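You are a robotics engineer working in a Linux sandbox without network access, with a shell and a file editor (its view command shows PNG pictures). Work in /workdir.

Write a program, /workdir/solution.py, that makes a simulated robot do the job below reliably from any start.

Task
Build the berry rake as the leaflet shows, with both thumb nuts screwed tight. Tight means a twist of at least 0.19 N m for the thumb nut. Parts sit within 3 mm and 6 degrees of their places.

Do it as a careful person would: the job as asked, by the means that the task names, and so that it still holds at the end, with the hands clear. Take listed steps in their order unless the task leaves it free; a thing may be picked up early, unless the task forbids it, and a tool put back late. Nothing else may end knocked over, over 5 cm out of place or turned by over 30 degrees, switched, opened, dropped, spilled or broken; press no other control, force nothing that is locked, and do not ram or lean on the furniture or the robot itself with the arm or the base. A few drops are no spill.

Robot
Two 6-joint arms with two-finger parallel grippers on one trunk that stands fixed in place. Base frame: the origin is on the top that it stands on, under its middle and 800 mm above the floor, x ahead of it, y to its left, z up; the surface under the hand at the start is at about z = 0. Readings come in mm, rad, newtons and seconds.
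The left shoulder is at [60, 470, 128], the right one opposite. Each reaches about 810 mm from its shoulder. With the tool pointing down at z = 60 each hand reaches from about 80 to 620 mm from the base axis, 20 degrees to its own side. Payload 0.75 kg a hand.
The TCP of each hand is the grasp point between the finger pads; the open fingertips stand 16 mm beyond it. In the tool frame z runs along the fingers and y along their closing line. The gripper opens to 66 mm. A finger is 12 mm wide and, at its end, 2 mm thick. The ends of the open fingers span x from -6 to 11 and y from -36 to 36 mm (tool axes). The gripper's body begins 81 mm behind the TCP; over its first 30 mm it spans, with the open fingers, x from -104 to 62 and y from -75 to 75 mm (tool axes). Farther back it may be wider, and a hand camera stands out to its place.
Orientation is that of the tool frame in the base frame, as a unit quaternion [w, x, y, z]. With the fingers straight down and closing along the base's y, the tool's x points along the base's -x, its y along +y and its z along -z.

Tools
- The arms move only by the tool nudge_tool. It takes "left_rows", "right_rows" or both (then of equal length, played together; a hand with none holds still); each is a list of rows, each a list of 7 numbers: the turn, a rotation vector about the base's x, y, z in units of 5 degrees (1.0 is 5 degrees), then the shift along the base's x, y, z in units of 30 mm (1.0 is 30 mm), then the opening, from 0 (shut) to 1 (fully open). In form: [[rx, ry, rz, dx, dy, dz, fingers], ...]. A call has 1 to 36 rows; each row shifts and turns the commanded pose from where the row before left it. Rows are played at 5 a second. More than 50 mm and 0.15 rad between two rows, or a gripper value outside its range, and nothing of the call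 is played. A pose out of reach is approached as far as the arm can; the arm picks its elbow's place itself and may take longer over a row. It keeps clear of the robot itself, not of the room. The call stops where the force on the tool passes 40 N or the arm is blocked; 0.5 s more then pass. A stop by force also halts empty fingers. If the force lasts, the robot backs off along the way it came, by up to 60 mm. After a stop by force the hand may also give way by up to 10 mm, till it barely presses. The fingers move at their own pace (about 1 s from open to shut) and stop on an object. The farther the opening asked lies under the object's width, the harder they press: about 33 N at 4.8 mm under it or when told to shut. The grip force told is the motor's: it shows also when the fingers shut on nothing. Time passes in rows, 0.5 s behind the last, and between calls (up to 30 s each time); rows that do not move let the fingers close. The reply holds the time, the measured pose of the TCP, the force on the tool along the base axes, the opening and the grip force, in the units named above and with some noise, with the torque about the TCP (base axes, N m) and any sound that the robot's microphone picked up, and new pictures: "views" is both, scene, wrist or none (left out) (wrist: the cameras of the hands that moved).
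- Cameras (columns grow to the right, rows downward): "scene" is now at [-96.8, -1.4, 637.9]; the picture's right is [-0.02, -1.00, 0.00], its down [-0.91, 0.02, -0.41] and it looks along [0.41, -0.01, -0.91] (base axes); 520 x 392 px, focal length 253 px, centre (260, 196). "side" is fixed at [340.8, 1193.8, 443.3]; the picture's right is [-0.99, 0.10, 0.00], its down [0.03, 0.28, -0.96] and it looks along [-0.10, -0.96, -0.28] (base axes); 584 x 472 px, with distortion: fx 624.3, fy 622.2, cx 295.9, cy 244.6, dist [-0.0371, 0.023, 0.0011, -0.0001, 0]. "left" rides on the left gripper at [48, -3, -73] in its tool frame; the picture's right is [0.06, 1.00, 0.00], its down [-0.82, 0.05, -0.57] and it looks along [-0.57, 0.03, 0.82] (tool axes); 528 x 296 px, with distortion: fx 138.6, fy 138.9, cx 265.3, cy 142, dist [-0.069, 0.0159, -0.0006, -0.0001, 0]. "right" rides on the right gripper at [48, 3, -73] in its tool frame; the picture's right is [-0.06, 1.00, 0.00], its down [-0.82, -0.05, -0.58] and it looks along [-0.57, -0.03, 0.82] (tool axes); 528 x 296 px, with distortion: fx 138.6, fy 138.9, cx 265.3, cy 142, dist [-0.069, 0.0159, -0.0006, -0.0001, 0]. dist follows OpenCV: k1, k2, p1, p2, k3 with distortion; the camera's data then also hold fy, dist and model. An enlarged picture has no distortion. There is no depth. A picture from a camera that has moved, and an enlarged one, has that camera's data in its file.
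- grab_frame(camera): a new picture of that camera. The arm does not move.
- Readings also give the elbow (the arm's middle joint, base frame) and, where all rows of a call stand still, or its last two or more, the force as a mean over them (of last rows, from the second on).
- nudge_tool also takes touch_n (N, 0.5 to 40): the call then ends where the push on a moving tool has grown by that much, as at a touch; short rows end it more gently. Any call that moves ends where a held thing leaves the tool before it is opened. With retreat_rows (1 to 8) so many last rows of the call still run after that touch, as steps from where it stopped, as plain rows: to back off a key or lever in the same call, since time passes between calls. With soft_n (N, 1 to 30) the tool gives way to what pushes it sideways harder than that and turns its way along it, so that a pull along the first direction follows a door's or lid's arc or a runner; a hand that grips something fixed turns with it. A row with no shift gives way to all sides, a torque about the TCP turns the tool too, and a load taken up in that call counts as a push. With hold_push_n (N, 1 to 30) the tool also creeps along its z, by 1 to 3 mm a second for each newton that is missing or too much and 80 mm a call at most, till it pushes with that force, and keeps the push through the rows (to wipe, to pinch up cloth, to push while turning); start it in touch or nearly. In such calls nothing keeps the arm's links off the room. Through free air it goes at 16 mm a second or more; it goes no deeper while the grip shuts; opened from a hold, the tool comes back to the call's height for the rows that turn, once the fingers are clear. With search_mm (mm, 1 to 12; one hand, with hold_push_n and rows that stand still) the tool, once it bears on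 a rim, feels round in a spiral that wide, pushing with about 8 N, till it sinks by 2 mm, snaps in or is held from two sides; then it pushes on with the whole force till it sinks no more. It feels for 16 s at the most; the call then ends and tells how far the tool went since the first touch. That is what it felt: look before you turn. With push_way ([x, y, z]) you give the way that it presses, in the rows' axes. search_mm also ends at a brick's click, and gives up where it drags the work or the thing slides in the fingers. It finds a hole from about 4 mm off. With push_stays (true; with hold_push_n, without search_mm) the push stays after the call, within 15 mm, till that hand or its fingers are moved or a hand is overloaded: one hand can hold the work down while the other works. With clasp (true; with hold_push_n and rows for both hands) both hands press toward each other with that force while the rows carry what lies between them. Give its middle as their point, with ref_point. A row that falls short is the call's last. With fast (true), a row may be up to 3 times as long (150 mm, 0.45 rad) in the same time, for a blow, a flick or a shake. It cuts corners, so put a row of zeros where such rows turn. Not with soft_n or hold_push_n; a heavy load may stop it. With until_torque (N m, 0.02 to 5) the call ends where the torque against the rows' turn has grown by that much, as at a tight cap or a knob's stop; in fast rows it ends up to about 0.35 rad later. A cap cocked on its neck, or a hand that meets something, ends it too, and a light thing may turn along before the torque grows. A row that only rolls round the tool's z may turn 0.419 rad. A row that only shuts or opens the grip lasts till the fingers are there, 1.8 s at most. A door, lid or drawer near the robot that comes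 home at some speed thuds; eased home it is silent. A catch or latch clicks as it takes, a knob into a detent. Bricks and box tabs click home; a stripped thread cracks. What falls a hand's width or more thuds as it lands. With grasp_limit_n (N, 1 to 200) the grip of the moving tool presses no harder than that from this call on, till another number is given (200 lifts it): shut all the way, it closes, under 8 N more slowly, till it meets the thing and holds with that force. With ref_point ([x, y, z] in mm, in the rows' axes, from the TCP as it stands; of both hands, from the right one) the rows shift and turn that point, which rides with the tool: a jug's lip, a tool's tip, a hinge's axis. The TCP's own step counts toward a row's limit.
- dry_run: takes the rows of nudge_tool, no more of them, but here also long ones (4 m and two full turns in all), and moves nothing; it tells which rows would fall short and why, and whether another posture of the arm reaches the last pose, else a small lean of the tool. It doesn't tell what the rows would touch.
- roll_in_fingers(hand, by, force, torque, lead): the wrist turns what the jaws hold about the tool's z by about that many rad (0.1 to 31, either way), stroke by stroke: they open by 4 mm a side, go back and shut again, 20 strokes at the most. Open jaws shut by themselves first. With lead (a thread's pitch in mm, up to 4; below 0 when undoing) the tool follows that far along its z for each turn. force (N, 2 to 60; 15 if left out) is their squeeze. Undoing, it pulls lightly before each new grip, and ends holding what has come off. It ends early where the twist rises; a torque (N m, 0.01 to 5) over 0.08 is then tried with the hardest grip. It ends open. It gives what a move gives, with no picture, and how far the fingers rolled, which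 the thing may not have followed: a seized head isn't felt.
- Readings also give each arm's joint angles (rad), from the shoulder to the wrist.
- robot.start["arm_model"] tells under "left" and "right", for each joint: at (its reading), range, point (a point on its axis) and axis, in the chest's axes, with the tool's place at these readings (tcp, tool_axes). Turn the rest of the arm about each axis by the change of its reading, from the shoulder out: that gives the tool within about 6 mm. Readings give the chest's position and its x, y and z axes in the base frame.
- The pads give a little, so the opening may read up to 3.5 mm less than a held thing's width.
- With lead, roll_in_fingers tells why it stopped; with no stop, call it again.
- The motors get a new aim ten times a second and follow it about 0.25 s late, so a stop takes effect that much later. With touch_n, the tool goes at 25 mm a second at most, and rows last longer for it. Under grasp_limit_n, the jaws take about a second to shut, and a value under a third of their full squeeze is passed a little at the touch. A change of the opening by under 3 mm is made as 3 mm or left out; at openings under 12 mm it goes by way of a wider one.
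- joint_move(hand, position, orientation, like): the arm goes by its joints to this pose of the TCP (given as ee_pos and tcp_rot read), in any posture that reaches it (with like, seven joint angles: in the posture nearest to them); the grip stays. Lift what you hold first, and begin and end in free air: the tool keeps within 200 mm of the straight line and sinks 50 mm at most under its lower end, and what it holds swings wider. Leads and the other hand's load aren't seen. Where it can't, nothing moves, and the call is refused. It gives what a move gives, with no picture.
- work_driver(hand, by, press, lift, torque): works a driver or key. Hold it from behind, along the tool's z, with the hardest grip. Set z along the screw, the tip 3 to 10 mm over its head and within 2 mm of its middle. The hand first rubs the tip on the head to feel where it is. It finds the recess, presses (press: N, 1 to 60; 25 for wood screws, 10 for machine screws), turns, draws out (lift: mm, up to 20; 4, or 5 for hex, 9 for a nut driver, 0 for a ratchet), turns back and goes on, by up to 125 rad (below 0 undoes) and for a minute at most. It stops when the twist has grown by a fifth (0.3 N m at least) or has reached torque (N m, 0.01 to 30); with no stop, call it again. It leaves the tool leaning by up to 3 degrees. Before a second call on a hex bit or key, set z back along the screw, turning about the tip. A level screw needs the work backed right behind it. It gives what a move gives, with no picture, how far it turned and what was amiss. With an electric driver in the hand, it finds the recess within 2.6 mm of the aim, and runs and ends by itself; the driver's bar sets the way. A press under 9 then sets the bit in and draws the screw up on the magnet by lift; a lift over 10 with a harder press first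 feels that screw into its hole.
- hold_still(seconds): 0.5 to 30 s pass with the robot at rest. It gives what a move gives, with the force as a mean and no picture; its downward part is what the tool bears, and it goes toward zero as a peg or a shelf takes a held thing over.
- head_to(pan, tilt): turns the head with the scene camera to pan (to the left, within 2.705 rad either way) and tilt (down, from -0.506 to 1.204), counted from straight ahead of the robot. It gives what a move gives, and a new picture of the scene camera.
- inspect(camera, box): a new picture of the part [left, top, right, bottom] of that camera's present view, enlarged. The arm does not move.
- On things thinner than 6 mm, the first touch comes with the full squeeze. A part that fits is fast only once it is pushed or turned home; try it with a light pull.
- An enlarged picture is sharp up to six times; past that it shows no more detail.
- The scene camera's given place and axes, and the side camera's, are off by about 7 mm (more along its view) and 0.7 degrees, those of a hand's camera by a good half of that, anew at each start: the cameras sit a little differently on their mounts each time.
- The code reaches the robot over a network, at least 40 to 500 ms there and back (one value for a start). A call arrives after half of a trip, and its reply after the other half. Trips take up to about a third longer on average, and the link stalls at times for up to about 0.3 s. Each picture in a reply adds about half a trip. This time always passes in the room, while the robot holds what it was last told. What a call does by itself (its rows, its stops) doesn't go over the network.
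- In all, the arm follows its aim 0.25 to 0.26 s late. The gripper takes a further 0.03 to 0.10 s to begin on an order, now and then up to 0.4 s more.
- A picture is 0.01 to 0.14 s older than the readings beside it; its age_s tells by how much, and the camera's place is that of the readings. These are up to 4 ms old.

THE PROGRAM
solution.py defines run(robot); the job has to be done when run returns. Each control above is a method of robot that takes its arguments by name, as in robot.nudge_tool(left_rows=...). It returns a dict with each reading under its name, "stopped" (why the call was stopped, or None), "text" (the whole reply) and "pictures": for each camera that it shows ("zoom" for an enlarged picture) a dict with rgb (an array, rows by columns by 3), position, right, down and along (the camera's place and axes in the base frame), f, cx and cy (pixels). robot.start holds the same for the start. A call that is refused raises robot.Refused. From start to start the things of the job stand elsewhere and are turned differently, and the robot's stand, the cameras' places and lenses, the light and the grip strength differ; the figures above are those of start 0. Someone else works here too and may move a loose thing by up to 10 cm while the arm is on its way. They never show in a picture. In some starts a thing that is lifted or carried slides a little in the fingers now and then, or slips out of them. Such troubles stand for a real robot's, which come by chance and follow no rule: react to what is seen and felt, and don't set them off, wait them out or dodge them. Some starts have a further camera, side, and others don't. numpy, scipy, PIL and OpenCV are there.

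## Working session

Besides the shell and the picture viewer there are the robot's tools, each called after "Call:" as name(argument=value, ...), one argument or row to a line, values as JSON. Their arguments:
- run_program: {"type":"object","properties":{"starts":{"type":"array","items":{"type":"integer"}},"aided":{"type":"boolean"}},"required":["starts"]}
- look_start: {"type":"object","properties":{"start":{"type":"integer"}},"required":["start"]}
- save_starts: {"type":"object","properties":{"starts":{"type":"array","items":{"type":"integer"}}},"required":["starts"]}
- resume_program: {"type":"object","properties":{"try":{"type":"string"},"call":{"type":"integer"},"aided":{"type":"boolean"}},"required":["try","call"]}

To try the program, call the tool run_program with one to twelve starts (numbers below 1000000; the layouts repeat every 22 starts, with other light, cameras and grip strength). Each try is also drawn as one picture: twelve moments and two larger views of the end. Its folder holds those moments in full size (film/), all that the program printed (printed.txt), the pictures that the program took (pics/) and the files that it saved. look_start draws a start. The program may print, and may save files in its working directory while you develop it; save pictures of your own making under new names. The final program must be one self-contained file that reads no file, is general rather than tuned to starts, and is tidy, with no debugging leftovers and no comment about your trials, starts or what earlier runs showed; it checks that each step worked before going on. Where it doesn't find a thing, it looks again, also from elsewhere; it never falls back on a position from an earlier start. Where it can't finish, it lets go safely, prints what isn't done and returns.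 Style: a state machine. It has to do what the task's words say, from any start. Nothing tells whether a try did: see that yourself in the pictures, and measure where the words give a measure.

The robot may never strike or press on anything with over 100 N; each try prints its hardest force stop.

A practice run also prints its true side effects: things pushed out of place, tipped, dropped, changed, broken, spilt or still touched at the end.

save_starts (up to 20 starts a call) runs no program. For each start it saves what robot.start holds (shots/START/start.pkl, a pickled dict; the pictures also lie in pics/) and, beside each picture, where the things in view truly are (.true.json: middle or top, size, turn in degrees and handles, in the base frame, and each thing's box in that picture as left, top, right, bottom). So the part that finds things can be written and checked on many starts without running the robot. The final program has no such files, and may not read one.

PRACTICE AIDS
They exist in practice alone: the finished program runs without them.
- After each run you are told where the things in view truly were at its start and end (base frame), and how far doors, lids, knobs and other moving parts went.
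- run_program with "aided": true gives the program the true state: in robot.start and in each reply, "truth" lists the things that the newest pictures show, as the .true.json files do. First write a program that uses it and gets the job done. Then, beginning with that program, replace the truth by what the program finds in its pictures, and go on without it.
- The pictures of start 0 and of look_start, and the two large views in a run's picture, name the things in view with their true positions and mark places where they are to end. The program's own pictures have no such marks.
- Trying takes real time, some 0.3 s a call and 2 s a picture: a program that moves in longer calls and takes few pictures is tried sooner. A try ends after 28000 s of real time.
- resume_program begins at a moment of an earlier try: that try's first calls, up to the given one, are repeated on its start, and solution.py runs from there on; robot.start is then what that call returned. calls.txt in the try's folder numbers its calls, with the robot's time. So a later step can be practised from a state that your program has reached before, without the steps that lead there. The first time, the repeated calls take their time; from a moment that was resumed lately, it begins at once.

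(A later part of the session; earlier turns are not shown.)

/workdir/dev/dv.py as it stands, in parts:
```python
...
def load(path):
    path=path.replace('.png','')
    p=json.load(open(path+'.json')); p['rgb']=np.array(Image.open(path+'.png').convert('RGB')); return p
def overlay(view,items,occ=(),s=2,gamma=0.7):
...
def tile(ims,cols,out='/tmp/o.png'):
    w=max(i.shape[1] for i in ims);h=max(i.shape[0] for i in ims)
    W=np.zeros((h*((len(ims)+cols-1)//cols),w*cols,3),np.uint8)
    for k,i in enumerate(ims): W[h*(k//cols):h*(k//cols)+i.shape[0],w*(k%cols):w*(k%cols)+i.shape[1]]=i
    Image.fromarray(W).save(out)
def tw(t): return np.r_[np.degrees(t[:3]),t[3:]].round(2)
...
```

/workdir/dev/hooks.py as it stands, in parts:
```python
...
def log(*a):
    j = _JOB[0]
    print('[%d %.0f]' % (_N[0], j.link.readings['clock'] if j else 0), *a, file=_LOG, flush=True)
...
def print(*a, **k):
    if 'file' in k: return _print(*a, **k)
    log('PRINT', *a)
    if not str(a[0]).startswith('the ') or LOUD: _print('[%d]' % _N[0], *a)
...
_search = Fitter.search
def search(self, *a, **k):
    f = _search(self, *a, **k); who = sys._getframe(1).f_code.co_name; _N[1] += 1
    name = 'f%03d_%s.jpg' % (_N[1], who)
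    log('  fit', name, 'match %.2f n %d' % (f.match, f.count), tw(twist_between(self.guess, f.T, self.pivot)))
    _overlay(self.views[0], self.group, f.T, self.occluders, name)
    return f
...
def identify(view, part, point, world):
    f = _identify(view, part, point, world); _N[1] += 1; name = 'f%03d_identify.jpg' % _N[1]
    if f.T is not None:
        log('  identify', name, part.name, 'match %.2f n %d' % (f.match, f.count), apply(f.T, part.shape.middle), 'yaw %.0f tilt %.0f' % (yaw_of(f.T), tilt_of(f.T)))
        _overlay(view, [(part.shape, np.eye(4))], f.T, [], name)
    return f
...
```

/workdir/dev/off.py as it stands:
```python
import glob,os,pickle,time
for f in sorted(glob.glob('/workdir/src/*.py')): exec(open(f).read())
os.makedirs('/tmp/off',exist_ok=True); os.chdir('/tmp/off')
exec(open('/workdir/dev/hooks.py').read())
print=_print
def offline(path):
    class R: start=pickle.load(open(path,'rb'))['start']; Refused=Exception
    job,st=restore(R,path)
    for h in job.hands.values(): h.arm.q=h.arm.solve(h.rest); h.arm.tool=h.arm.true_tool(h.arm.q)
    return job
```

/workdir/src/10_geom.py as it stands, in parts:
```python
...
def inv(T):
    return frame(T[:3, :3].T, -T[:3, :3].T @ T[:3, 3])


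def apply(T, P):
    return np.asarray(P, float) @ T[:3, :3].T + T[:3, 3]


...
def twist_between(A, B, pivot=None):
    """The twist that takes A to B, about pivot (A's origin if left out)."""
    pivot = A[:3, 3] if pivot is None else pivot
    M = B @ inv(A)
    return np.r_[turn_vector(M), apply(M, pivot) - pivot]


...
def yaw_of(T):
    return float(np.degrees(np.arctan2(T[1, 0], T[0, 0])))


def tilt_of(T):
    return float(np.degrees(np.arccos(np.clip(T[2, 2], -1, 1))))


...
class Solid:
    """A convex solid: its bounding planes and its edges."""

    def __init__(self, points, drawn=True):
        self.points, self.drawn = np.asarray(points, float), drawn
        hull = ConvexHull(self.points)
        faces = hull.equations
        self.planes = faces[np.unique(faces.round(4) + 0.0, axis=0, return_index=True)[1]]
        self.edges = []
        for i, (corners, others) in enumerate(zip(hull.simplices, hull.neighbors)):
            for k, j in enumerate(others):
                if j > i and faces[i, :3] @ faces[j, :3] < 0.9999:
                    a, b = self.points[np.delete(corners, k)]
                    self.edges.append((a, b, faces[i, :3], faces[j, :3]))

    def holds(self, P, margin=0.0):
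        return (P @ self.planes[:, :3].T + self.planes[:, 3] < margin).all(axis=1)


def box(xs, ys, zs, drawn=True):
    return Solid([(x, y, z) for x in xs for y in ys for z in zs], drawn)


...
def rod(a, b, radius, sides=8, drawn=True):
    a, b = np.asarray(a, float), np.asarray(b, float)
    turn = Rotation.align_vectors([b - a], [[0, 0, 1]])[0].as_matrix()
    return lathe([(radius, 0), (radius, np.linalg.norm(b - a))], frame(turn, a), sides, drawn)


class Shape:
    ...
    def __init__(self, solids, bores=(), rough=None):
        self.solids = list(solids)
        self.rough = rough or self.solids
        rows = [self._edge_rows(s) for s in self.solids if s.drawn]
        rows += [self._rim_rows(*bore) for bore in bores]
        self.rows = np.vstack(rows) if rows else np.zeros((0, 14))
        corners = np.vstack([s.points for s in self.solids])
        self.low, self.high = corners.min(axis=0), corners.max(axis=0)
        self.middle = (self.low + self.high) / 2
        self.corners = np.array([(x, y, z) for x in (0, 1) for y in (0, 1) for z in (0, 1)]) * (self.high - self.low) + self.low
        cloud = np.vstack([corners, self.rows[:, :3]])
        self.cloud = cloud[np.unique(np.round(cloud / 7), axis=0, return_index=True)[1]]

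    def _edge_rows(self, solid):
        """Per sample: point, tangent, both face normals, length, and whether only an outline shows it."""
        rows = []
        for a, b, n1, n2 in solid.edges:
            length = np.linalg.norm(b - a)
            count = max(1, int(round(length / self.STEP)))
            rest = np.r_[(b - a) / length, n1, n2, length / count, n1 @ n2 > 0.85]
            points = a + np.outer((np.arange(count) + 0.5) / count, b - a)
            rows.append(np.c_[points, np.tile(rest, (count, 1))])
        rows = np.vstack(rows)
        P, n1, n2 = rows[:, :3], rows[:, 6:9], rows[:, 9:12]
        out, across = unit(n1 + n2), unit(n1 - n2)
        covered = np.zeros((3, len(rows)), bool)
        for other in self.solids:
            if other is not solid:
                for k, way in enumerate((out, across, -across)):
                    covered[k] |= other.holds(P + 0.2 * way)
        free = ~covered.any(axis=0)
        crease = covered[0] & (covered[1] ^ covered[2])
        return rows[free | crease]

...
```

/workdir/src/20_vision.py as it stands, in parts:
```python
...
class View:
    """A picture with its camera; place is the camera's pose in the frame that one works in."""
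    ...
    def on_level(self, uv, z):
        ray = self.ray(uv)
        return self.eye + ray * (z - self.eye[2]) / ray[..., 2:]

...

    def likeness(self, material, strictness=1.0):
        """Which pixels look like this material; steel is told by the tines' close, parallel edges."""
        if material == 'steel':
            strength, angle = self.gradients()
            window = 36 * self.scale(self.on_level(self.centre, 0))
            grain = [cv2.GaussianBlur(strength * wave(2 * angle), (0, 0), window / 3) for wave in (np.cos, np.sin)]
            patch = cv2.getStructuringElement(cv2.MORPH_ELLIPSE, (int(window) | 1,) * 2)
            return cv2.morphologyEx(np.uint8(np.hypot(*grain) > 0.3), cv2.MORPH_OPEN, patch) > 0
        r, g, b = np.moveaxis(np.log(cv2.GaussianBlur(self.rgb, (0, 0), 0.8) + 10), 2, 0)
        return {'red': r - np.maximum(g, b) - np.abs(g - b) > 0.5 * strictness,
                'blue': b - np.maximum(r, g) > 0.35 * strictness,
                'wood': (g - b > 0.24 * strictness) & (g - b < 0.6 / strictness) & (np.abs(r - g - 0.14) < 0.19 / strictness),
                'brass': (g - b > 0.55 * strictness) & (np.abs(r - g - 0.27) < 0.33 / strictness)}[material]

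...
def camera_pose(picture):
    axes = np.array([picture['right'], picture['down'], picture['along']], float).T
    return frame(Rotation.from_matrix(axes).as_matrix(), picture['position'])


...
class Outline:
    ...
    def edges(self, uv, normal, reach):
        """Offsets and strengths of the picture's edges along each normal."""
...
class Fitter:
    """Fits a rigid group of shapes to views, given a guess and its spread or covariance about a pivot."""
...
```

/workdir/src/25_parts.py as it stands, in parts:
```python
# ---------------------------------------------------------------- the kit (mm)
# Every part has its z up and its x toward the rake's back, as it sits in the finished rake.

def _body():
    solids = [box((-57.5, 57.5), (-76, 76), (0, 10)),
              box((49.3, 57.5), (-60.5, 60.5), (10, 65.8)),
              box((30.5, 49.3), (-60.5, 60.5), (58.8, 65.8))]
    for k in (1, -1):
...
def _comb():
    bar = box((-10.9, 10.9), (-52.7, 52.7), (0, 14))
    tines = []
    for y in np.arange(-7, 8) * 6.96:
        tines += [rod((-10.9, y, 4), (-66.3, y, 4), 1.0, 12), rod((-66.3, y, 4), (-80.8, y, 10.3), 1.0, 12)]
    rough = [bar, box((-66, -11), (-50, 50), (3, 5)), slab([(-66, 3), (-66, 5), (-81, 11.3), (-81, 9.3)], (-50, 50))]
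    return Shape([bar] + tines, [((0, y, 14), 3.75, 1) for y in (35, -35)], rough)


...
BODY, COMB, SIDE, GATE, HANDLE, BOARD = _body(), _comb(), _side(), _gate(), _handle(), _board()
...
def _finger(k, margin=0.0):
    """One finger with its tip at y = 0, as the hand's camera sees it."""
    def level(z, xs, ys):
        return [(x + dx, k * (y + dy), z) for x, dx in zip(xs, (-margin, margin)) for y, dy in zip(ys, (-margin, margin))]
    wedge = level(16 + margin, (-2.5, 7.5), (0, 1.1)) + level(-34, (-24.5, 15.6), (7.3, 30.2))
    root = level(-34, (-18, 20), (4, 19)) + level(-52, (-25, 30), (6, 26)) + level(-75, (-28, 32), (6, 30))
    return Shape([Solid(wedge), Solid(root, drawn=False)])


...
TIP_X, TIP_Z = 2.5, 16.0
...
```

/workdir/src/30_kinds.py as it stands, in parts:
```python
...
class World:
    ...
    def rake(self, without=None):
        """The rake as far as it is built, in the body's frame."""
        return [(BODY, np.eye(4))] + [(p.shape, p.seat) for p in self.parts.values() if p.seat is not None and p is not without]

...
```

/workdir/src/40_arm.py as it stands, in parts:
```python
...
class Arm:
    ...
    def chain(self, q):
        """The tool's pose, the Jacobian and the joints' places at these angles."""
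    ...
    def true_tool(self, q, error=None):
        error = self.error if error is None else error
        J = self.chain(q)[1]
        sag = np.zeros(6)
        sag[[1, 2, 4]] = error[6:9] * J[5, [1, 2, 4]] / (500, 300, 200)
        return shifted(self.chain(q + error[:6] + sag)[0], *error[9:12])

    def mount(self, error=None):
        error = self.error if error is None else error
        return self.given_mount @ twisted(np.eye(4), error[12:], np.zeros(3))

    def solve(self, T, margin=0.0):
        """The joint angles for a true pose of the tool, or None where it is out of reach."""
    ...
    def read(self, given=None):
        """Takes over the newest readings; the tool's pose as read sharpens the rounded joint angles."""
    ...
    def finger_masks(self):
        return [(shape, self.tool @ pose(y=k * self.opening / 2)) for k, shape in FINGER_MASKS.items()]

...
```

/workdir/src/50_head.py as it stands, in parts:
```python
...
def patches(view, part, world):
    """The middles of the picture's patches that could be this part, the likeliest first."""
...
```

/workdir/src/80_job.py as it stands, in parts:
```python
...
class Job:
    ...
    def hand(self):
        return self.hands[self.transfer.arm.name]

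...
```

View /tmp/o.png

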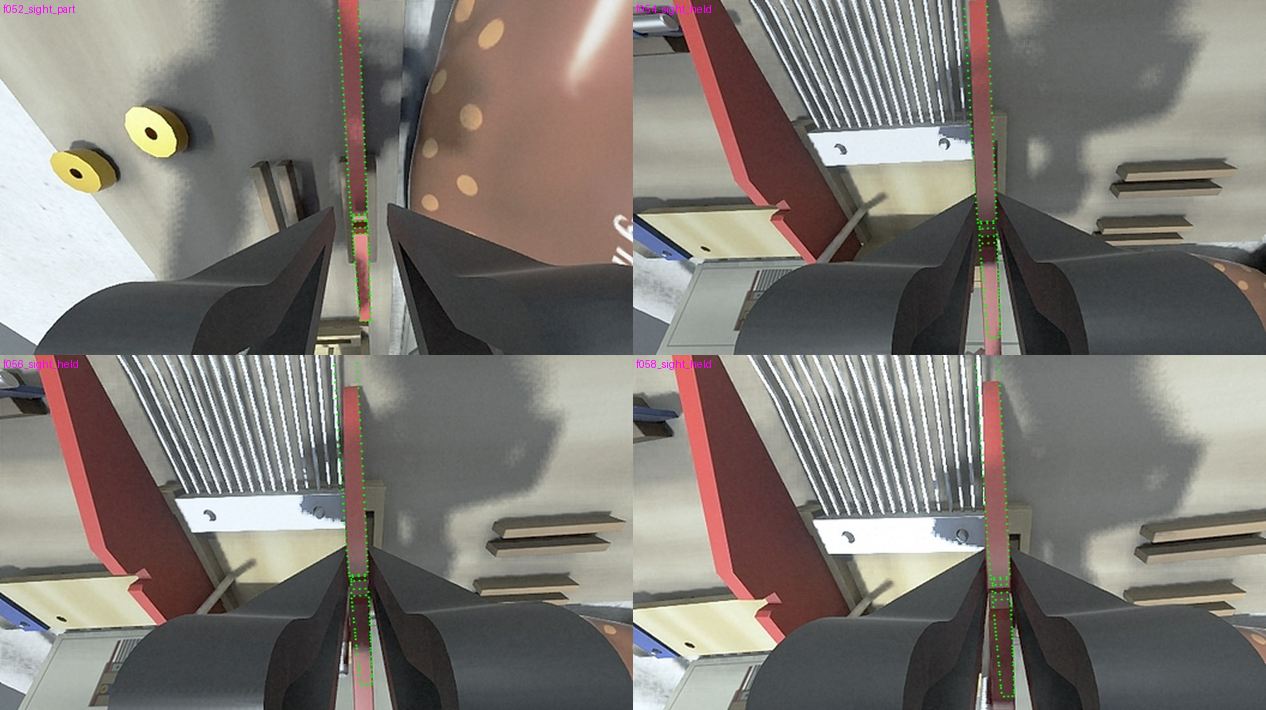

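```bash
cd /workdir && python3 - <<'E'
import re
p='src/10_geom.py'; s=open(p).read()
s=s.replace('''    """A convex solid: its bounding planes and its edges."""

    def __init__(self, points, drawn=True):
        self.points, self.drawn = np.asarray(points, float), drawn''','''    """A convex solid: its bounding planes and its edges, which count in a fit with that weight."""

    def __init__(self, points, weight=1.0):
        self.points, self.weight = np.asarray(points, float), weight''')
s=s.replace('drawn=True','weight=1.0').replace(', drawn)',', weight)').replace('if s.drawn]','if s.weight]')
s=s.replace('length / count, n1 @ n2','solid.weight * length / count, n1 @ n2').replace('both face normals, length, and','both face normals, weighted length, and')
open(p,'w').write(s)
for p in ('src/25_parts.py','src/30_kinds.py'):
    s=open(p).read(); s=s.replace('drawn=False','weight=0')
    s=s.replace('''    for y in np.arange(-7, 8) * 6.96:
        tines += [rod((-10.9, y, 4), (-66.3, y, 4), 1.0, 12), rod((-66.3, y, 4), (-80.8, y, 10.3), 1.0, 12)]''','''    for y in np.arange(-7, 8) * TINE_SPACING:
        tines += [rod((-10.9, y, 4), (-66.3, y, 4), 1.0, 12, 0.08), rod((-66.3, y, 4), (-80.8, y, 10.3), 1.0, 12, 0.08)]''')
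    s=s.replace('''as it sits in the finished rake.

def _body''','''as it sits in the finished rake.

TINE_SPACING = 6.96


def _body''')
    open(p,'w').write(s)
p='src/20_vision.py'; s=open(p).read()
a=s.index('    def likeness('); b=s.index("        r, g, b = np.moveaxis")
s=s[:a]+'''    def ribbing(self, spacing):
        """For each pixel: the share of the fine detail around it that repeats at this spacing on the table."""
        scale = self.scale(self.on_level(self.centre, 0))
        ground = self.on_level(np.stack(np.meshgrid(np.arange(self.width), np.arange(self.height)), axis=-1), 12.0)
        grey = np.log(cv2.GaussianBlur(self.rgb.mean(axis=2), (0, 0), spacing * scale / 10) + 14)
        grey -= cv2.GaussianBlur(grey, (0, 0), spacing * scale / 3)

        def around(layer):
            return cv2.GaussianBlur(np.float32(layer), (0, 0), 1.3 * spacing * scale)

        phases = (ground @ (np.cos(a), np.sin(a), 0) * 2 * np.pi / spacing for a in np.radians(np.arange(0, 180, 6)))
        power = np.max([around(grey * np.cos(p)) ** 2 + around(grey * np.sin(p)) ** 2 for p in phases], axis=0)
        return 2 * power / (around(grey ** 2) + 0.012 ** 2)

    def likeness(self, material, strictness=1.0):
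        """Which pixels look like this material; the steel comb is told by the even spacing of its tines."""
        if material == 'steel':
            return self.ribbing(TINE_SPACING) > 0.45 * strictness
'''+s[b:]
open(p,'w').write(s)
E
cat > /tmp/t.py <<'E'
exec(open('/workdir/dev/dv.py').read())
ims=[]
for d in sorted(glob.glob('/workdir/runs/021_*'))+['/workdir/runs/019_start1']:
    zs=sorted(glob.glob(d+'/pics/*_zoom.png'))
    v=View(load(zs[2])); t=time.time(); r=v.ribbing(6.96); print(d[-8:],'%.2f %.1fs'%(r.max(),time.time()-t), end='; ')
    im=v.rgb.copy(); im[...,1]=np.where(r>0.45,255,im[...,1]); im[...,0]=np.where((r>0.25)&(r<=0.45),255,im[...,0]); ims.append(im.astype(np.uint8))
tile(ims,3)
E
python3 /tmp/t.py
```

```text
_start20 0.70 0.3s; _start21 0.77 0.3s; _start22 0.52 0.3s; _start24 0.36 0.3s; _start27 0.66 0.3s; _start28 0.77 0.3s; _start31 0.58 0.3s; _start34 0.55 0.3s; Traceback (most recent call last):
  File "/tmp/t.py", line 5, in <module>
    v=View(load(zs[2])); t=time.time(); r=v.ribbing(6.96); print(d[-8:],'%.2f %.1fs'%(r.max(),time.time()-t), end='; ')
                ~~^^^
IndexError: list index out of range
```

View /tmp/o.png

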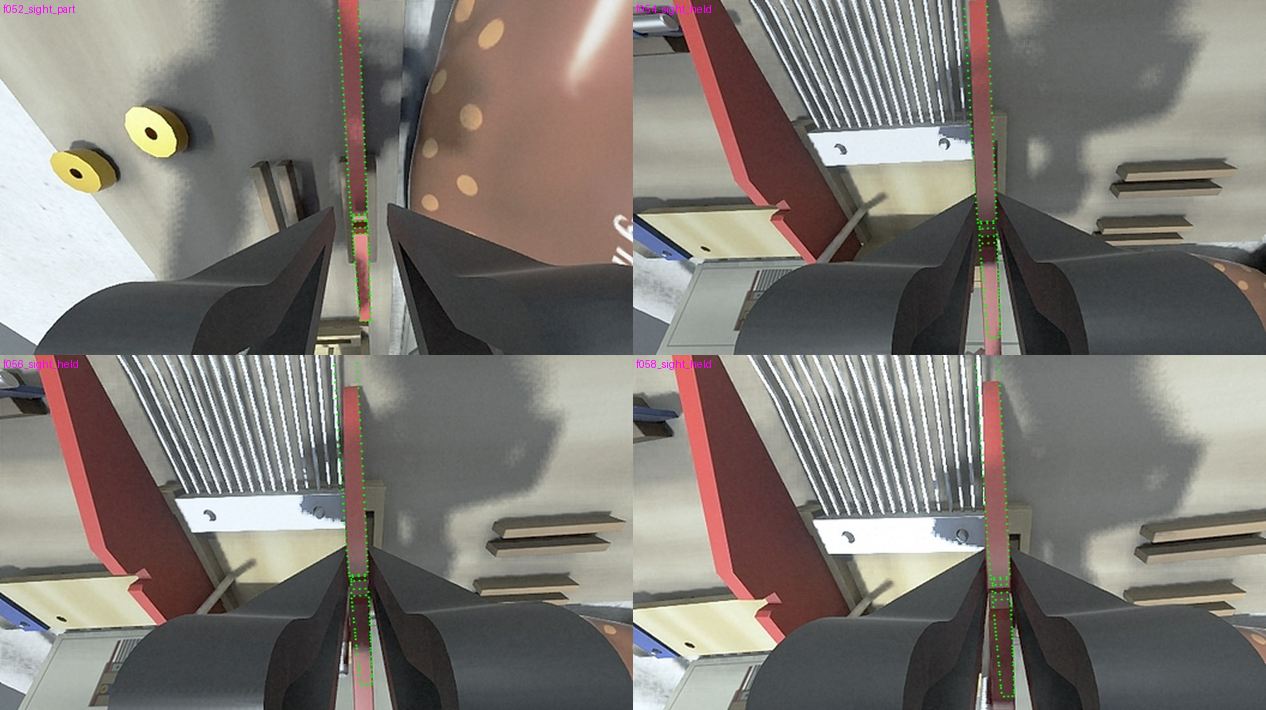

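```bash
cd /workdir && sed -i "s#+\['/workdir/runs/019_start1'\]##; s/r>0.45/r>0.3/; s/(r>0.25)&(r<=0.45)/(r>0.15)\&(r<=0.3)/" /tmp/t.py && python3 /tmp/t.py && python3 -c "
from PIL import Image
i=Image.open('/tmp/o.png'); i.resize((i.width*3//4,i.height*3//4),Image.LANCZOS).save('/tmp/o.png')"
```

```text
_start20 0.70 0.3s; _start21 0.77 0.3s; _start22 0.52 0.3s; _start24 0.36 0.3s; _start27 0.66 0.3s; _start28 0.77 0.3s; _start31 0.58 0.3s; _start34 0.55 0.3s; 
```

View /tmp/o.png

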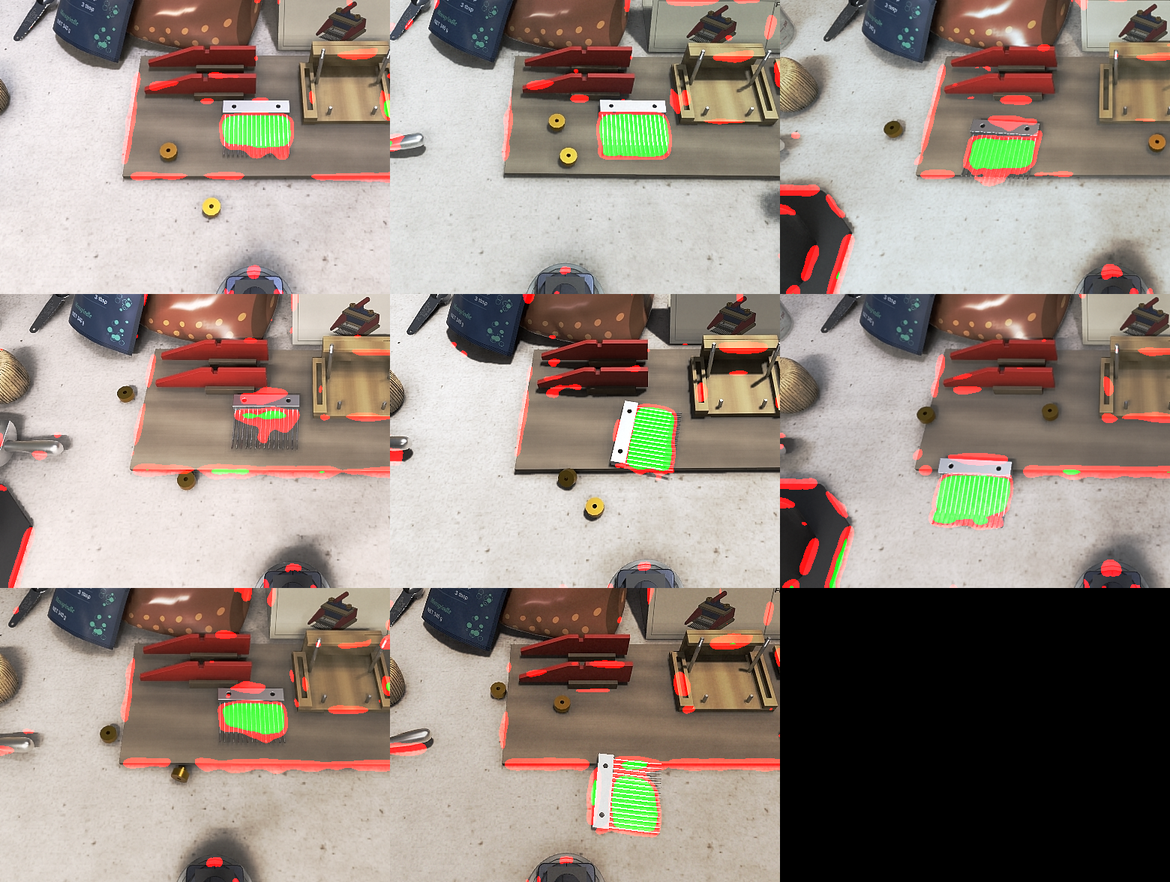

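```bash
cd /workdir && python3 - <<'E'
p='src/20_vision.py'; s=open(p).read()
a=s.index('    def ribbing('); b=s.index("        r, g, b = np.moveaxis")
s=s[:a]+'''    def ribbing(self, spacing):
        """For each pixel: how much of the fine detail over a patch of the table around it repeats at this spacing."""
        period = spacing * self.scale(self.on_level(self.centre, 0))
        ground = self.on_level(np.stack(np.meshgrid(np.arange(self.width), np.arange(self.height)), axis=-1), 12.0)
        grey = np.log(self.rgb.mean(axis=2) + 14)
        grey -= cv2.GaussianBlur(grey, (0, 0), period / 3)

        def around(layer):
            return cv2.GaussianBlur(np.float32(layer), (0, 0), period)

        phases = (ground @ (np.cos(a), np.sin(a), 0) * 2 * np.pi / spacing for a in np.radians(np.arange(0, 180, 5)))
        power = np.max([sum(around(grey * wave(k * phase)) ** 2 for wave in (np.cos, np.sin) for k in (1, 2))
                        for phase in phases], axis=0)
        patch = cv2.getStructuringElement(cv2.MORPH_ELLIPSE, (int(4.5 * period) | 1,) * 2)
        return cv2.morphologyEx(2 * power / (around(grey ** 2) + 0.012 ** 2), cv2.MORPH_OPEN, patch)

    def likeness(self, material, strictness=1.0):
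        """Which pixels look like this material; the steel comb is told by the even spacing of its tines."""
        if material == 'steel':
            ribbing = self.ribbing(TINE_SPACING)
            return ribbing > 0.45 * strictness * ribbing.max()
'''+s[b:]
open(p,'w').write(s)
E
cat > /tmp/t.py <<'E'
exec(open('/workdir/dev/off.py').read()); exec(open('/workdir/dev/dv.py').read().split('\n',3)[3]); import json
ims=[]
for d in sorted(glob.glob('/workdir/runs/021_*')):
    zs=sorted(glob.glob(d+'/pics/*_zoom.png'))
    job=offline(sorted(glob.glob(d+'/state_*'),key=lambda f:int(f.split('_')[-1][:-4]))[0]); w=job.world; part=w.parts['comb']; part.T=None
    V=lambda z: (lambda p: View(p, camera_pose(p)@job.head.correction))(load(z))
    print(d[-8:], [('%.2f'%V(z).ribbing(6.96).max(), [(round(o,1),p[:2].round().tolist()) for o,p in patches(V(z),part,w)]) for z in zs[2:4]])
    v=V(zs[4]); pts=patches(V(zs[2]),part,w); t=time.time()
    f=identify(v,part,pts[0][1],w)
    if f.T is not None: print('    %.2f n %d'%(f.match,f.count),apply(f.T,COMB.middle),'yaw %.0f tilt %.0f, %.1f s'%(yaw_of(f.T),tilt_of(f.T),time.time()-t)); ims.append(overlay(v,[(COMB,f.T)],s=0.8))
tile(ims,4)
E
python3 /tmp/t.py | sed 's/np.float64//g'
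```

```text
_start20 [('0.82', [((0.0), [251.0, -10.0])]), ('0.26', [((1.5), [245.0, -58.0])])]
    0.69 n 259 [256.8   -9.43  19.5 ] yaw -0 tilt 0, 0.7 s
_start21 [('0.80', [((0.3), [255.0, -107.0])]), ('0.64', [((1.1), [253.0, -147.0])])]
    0.74 n 259 [ 268.48 -106.73   19.55] yaw -1 tilt 0, 0.7 s
_start22 [('0.71', [((0.1), [219.0, 170.0])]), ('0.20', [((0.8), [179.0, -372.0]), ((1.0), [255.0, -221.0]), ((1.0), [181.0, -119.0]), ((1.5), [46.0, 0.0])])]
    0.52 n 280 [225.43 169.19  22.64] yaw -4 tilt 0, 0.7 s
_start24 [('0.34', [((0.5), [258.0, 48.0])]), ('0.17', [((0.3), [170.0, -106.0]), ((1.3), [172.0, -306.0]), ((1.3), [243.0, -260.0]), ((1.4), [50.0, -498.0]), ((1.9), [409.0, -341.0])])]
_start27 [('0.81', [((0.1), [224.0, -4.0])]), ('0.30', [((1.0), [324.0, -322.0])])]
    0.69 n 287 [229.22   1.86  18.84] yaw 80 tilt 1, 0.7 s
_start28 [('0.89', [((0.3), [135.0, 197.0])]), ('0.17', [((0.6), [172.0, -134.0]), ((0.9), [36.0, 9.0]), ((1.2), [245.0, -218.0]), ((1.3), [414.0, -312.0]), ((1.8), [72.0, -361.0])])]
    0.64 n 283 [147.66 201.54   8.97] yaw -3 tilt 12, 0.7 s
_start31 [('0.66', [((0.1), [248.0, -56.0])]), ('0.43', [((1.6), [246.0, -99.0])])]
    0.67 n 247 [253.31 -54.12  19.14] yaw -0 tilt 1, 0.7 s
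_start34 [('0.59', [((0.4), [132.0, -104.0])]), ('0.28', [((0.9), [131.0, -133.0])])]
    0.73 n 293 [140.47 -95.05  13.6 ] yaw 83 tilt 8, 0.7 s
```

```bash
cd /workdir && grep -n "ribbing\|TINE_SPACING" src/*.py | head
python3 - <<'E'
import json,glob
d='/workdir/runs/021_start21'
calls=[l.split() for l in open(d+'/calls.txt')]
ins=[int(c[0]) for c in calls if c[3]=='inspect']
zs=sorted(glob.glob(d+'/pics/*_zoom.png'),key=lambda f:int(f.split('/')[-1].split('_')[0]))
print(len(ins),len(zs)); print([(n,z.split('/')[-1]) for n,z in zip(ins,zs) if 190<n<226])
E
```

```text
src/20_vision.py:66:    def ribbing(self, spacing):
src/20_vision.py:85:            ribbing = self.ribbing(TINE_SPACING)
src/20_vision.py:86:            return ribbing > 0.45 * strictness * ribbing.max()
src/25_parts.py:6:TINE_SPACING = 6.96
src/25_parts.py:26:    for y in np.arange(-7, 8) * TINE_SPACING:
182 182
[(193, '223_zoom.png'), (197, '228_zoom.png'), (198, '229_zoom.png'), (199, '230_zoom.png'), (206, '237_zoom.png'), (207, '238_zoom.png'), (208, '239_zoom.png'), (221, '253_zoom.png'), (223, '255_zoom.png'), (224, '256_zoom.png'), (225, '257_zoom.png')]
```

```bash
cd /workdir && cat >> dev/off.py <<'E'
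import json
exec(open('/workdir/dev/dv.py').read().split('\n',3)[3])
def zooms(run):
    d=glob.glob('/workdir/runs/'+run)[0]
    calls=[l.split() for l in open(d+'/calls.txt')]
    ins=[int(c[0]) for c in calls if c[3]=='inspect']
    zs=sorted(glob.glob(d+'/pics/*_zoom.png'),key=lambda f:int(f.split('/')[-1].split('_')[0]))
    return dict(zip(ins,zs))
def handview(arm,path):
    p=load(path); T=camera_pose(p)@inv(arm.given_mount)
    q=arm.solve(T); q=arm.q if q is None else q
    for _ in range(10):
        C,J,_=arm.chain(q); q=q+np.linalg.lstsq(J,twist_between(C,T),rcond=None)[0]
    arm.q=q; arm.tool=arm.true_tool(q)
    return View(p,arm.tool@arm.mount())
E
cat > /tmp/t.py <<'E'
exec(open('/workdir/dev/off.py').read())
job=offline('/workdir/runs/021_start21/state_193.pkl'); Z=zooms('021_start21'); hand=job.hand; arm=hand.arm; arm.opening=6.6; ims=[]
for ns in ((193,),(198,197),(207,206),(221,),(224,223)):
    views=[handview(arm,Z[n]) for n in ns]
    pivot=apply(arm.tool,(TIP_X,0,TIP_Z-4)); hiding=arm.finger_masks()
    for sig,tries,keep in ((np.r_[np.radians([.5,3,1]),2,.5,2],40,6),(np.r_[np.radians([.5,12,1]),5,.5,5],200,10)):
        t=time.time(); f=_search(Fitter(views,SIDE,arm.tool@arm.in_hand,sig,hiding,pivot,arm.tool),tries,keep)
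        print(ns,'%.2f n %d'%(f.match,f.count),tw(twist_between(arm.in_hand,inv(arm.tool)@f.T,np.array([TIP_X,0,TIP_Z-4]))),'%.1fs'%(time.time()-t))
    ims.append(overlay(views[0],[(SIDE,f.T)],hiding,s=1))
tile(ims[1:],2)
E
python3 /tmp/t.py
```

```text
(193,) 0.75 n 123 [-0.09  0.   -0.02  0.    0.01 -0.01] 0.2s
(193,) 0.74 n 123 [-0.09  0.03 -0.02  0.01  0.01 -0.01] 0.2s
(198, 197) 0.46 n 214 [ 0.1  -3.28 -0.41 -0.09 -0.07  1.74] 0.2s
(198, 197) 0.66 n 242 [ -0.05 -19.1   -0.03  -1.8   -0.01   0.64] 0.2s
(207, 206) 0.54 n 201 [ 0.11  0.13 -0.91  0.05  0.08  0.41] 0.2s
(207, 206) 0.71 n 242 [  0.01 -28.42  -0.02  -1.21   0.    -5.07] 0.2s
(221,) 0.48 n 123 [ 0.03 -2.42 -0.94 -3.    0.65 -2.24] 0.2s
(221,) 0.52 n 126 [ 0.13 -8.4  -0.81 -1.08  0.51 -4.5 ] 0.2s
(224, 223) 0.48 n 209 [ 0.02 -3.77 -0.8  -3.82  0.6  -1.32] 0.2s
(224, 223) 0.57 n 225 [  0.3  -18.44  -0.24   0.33   0.15 -10.78] 0.2s
```

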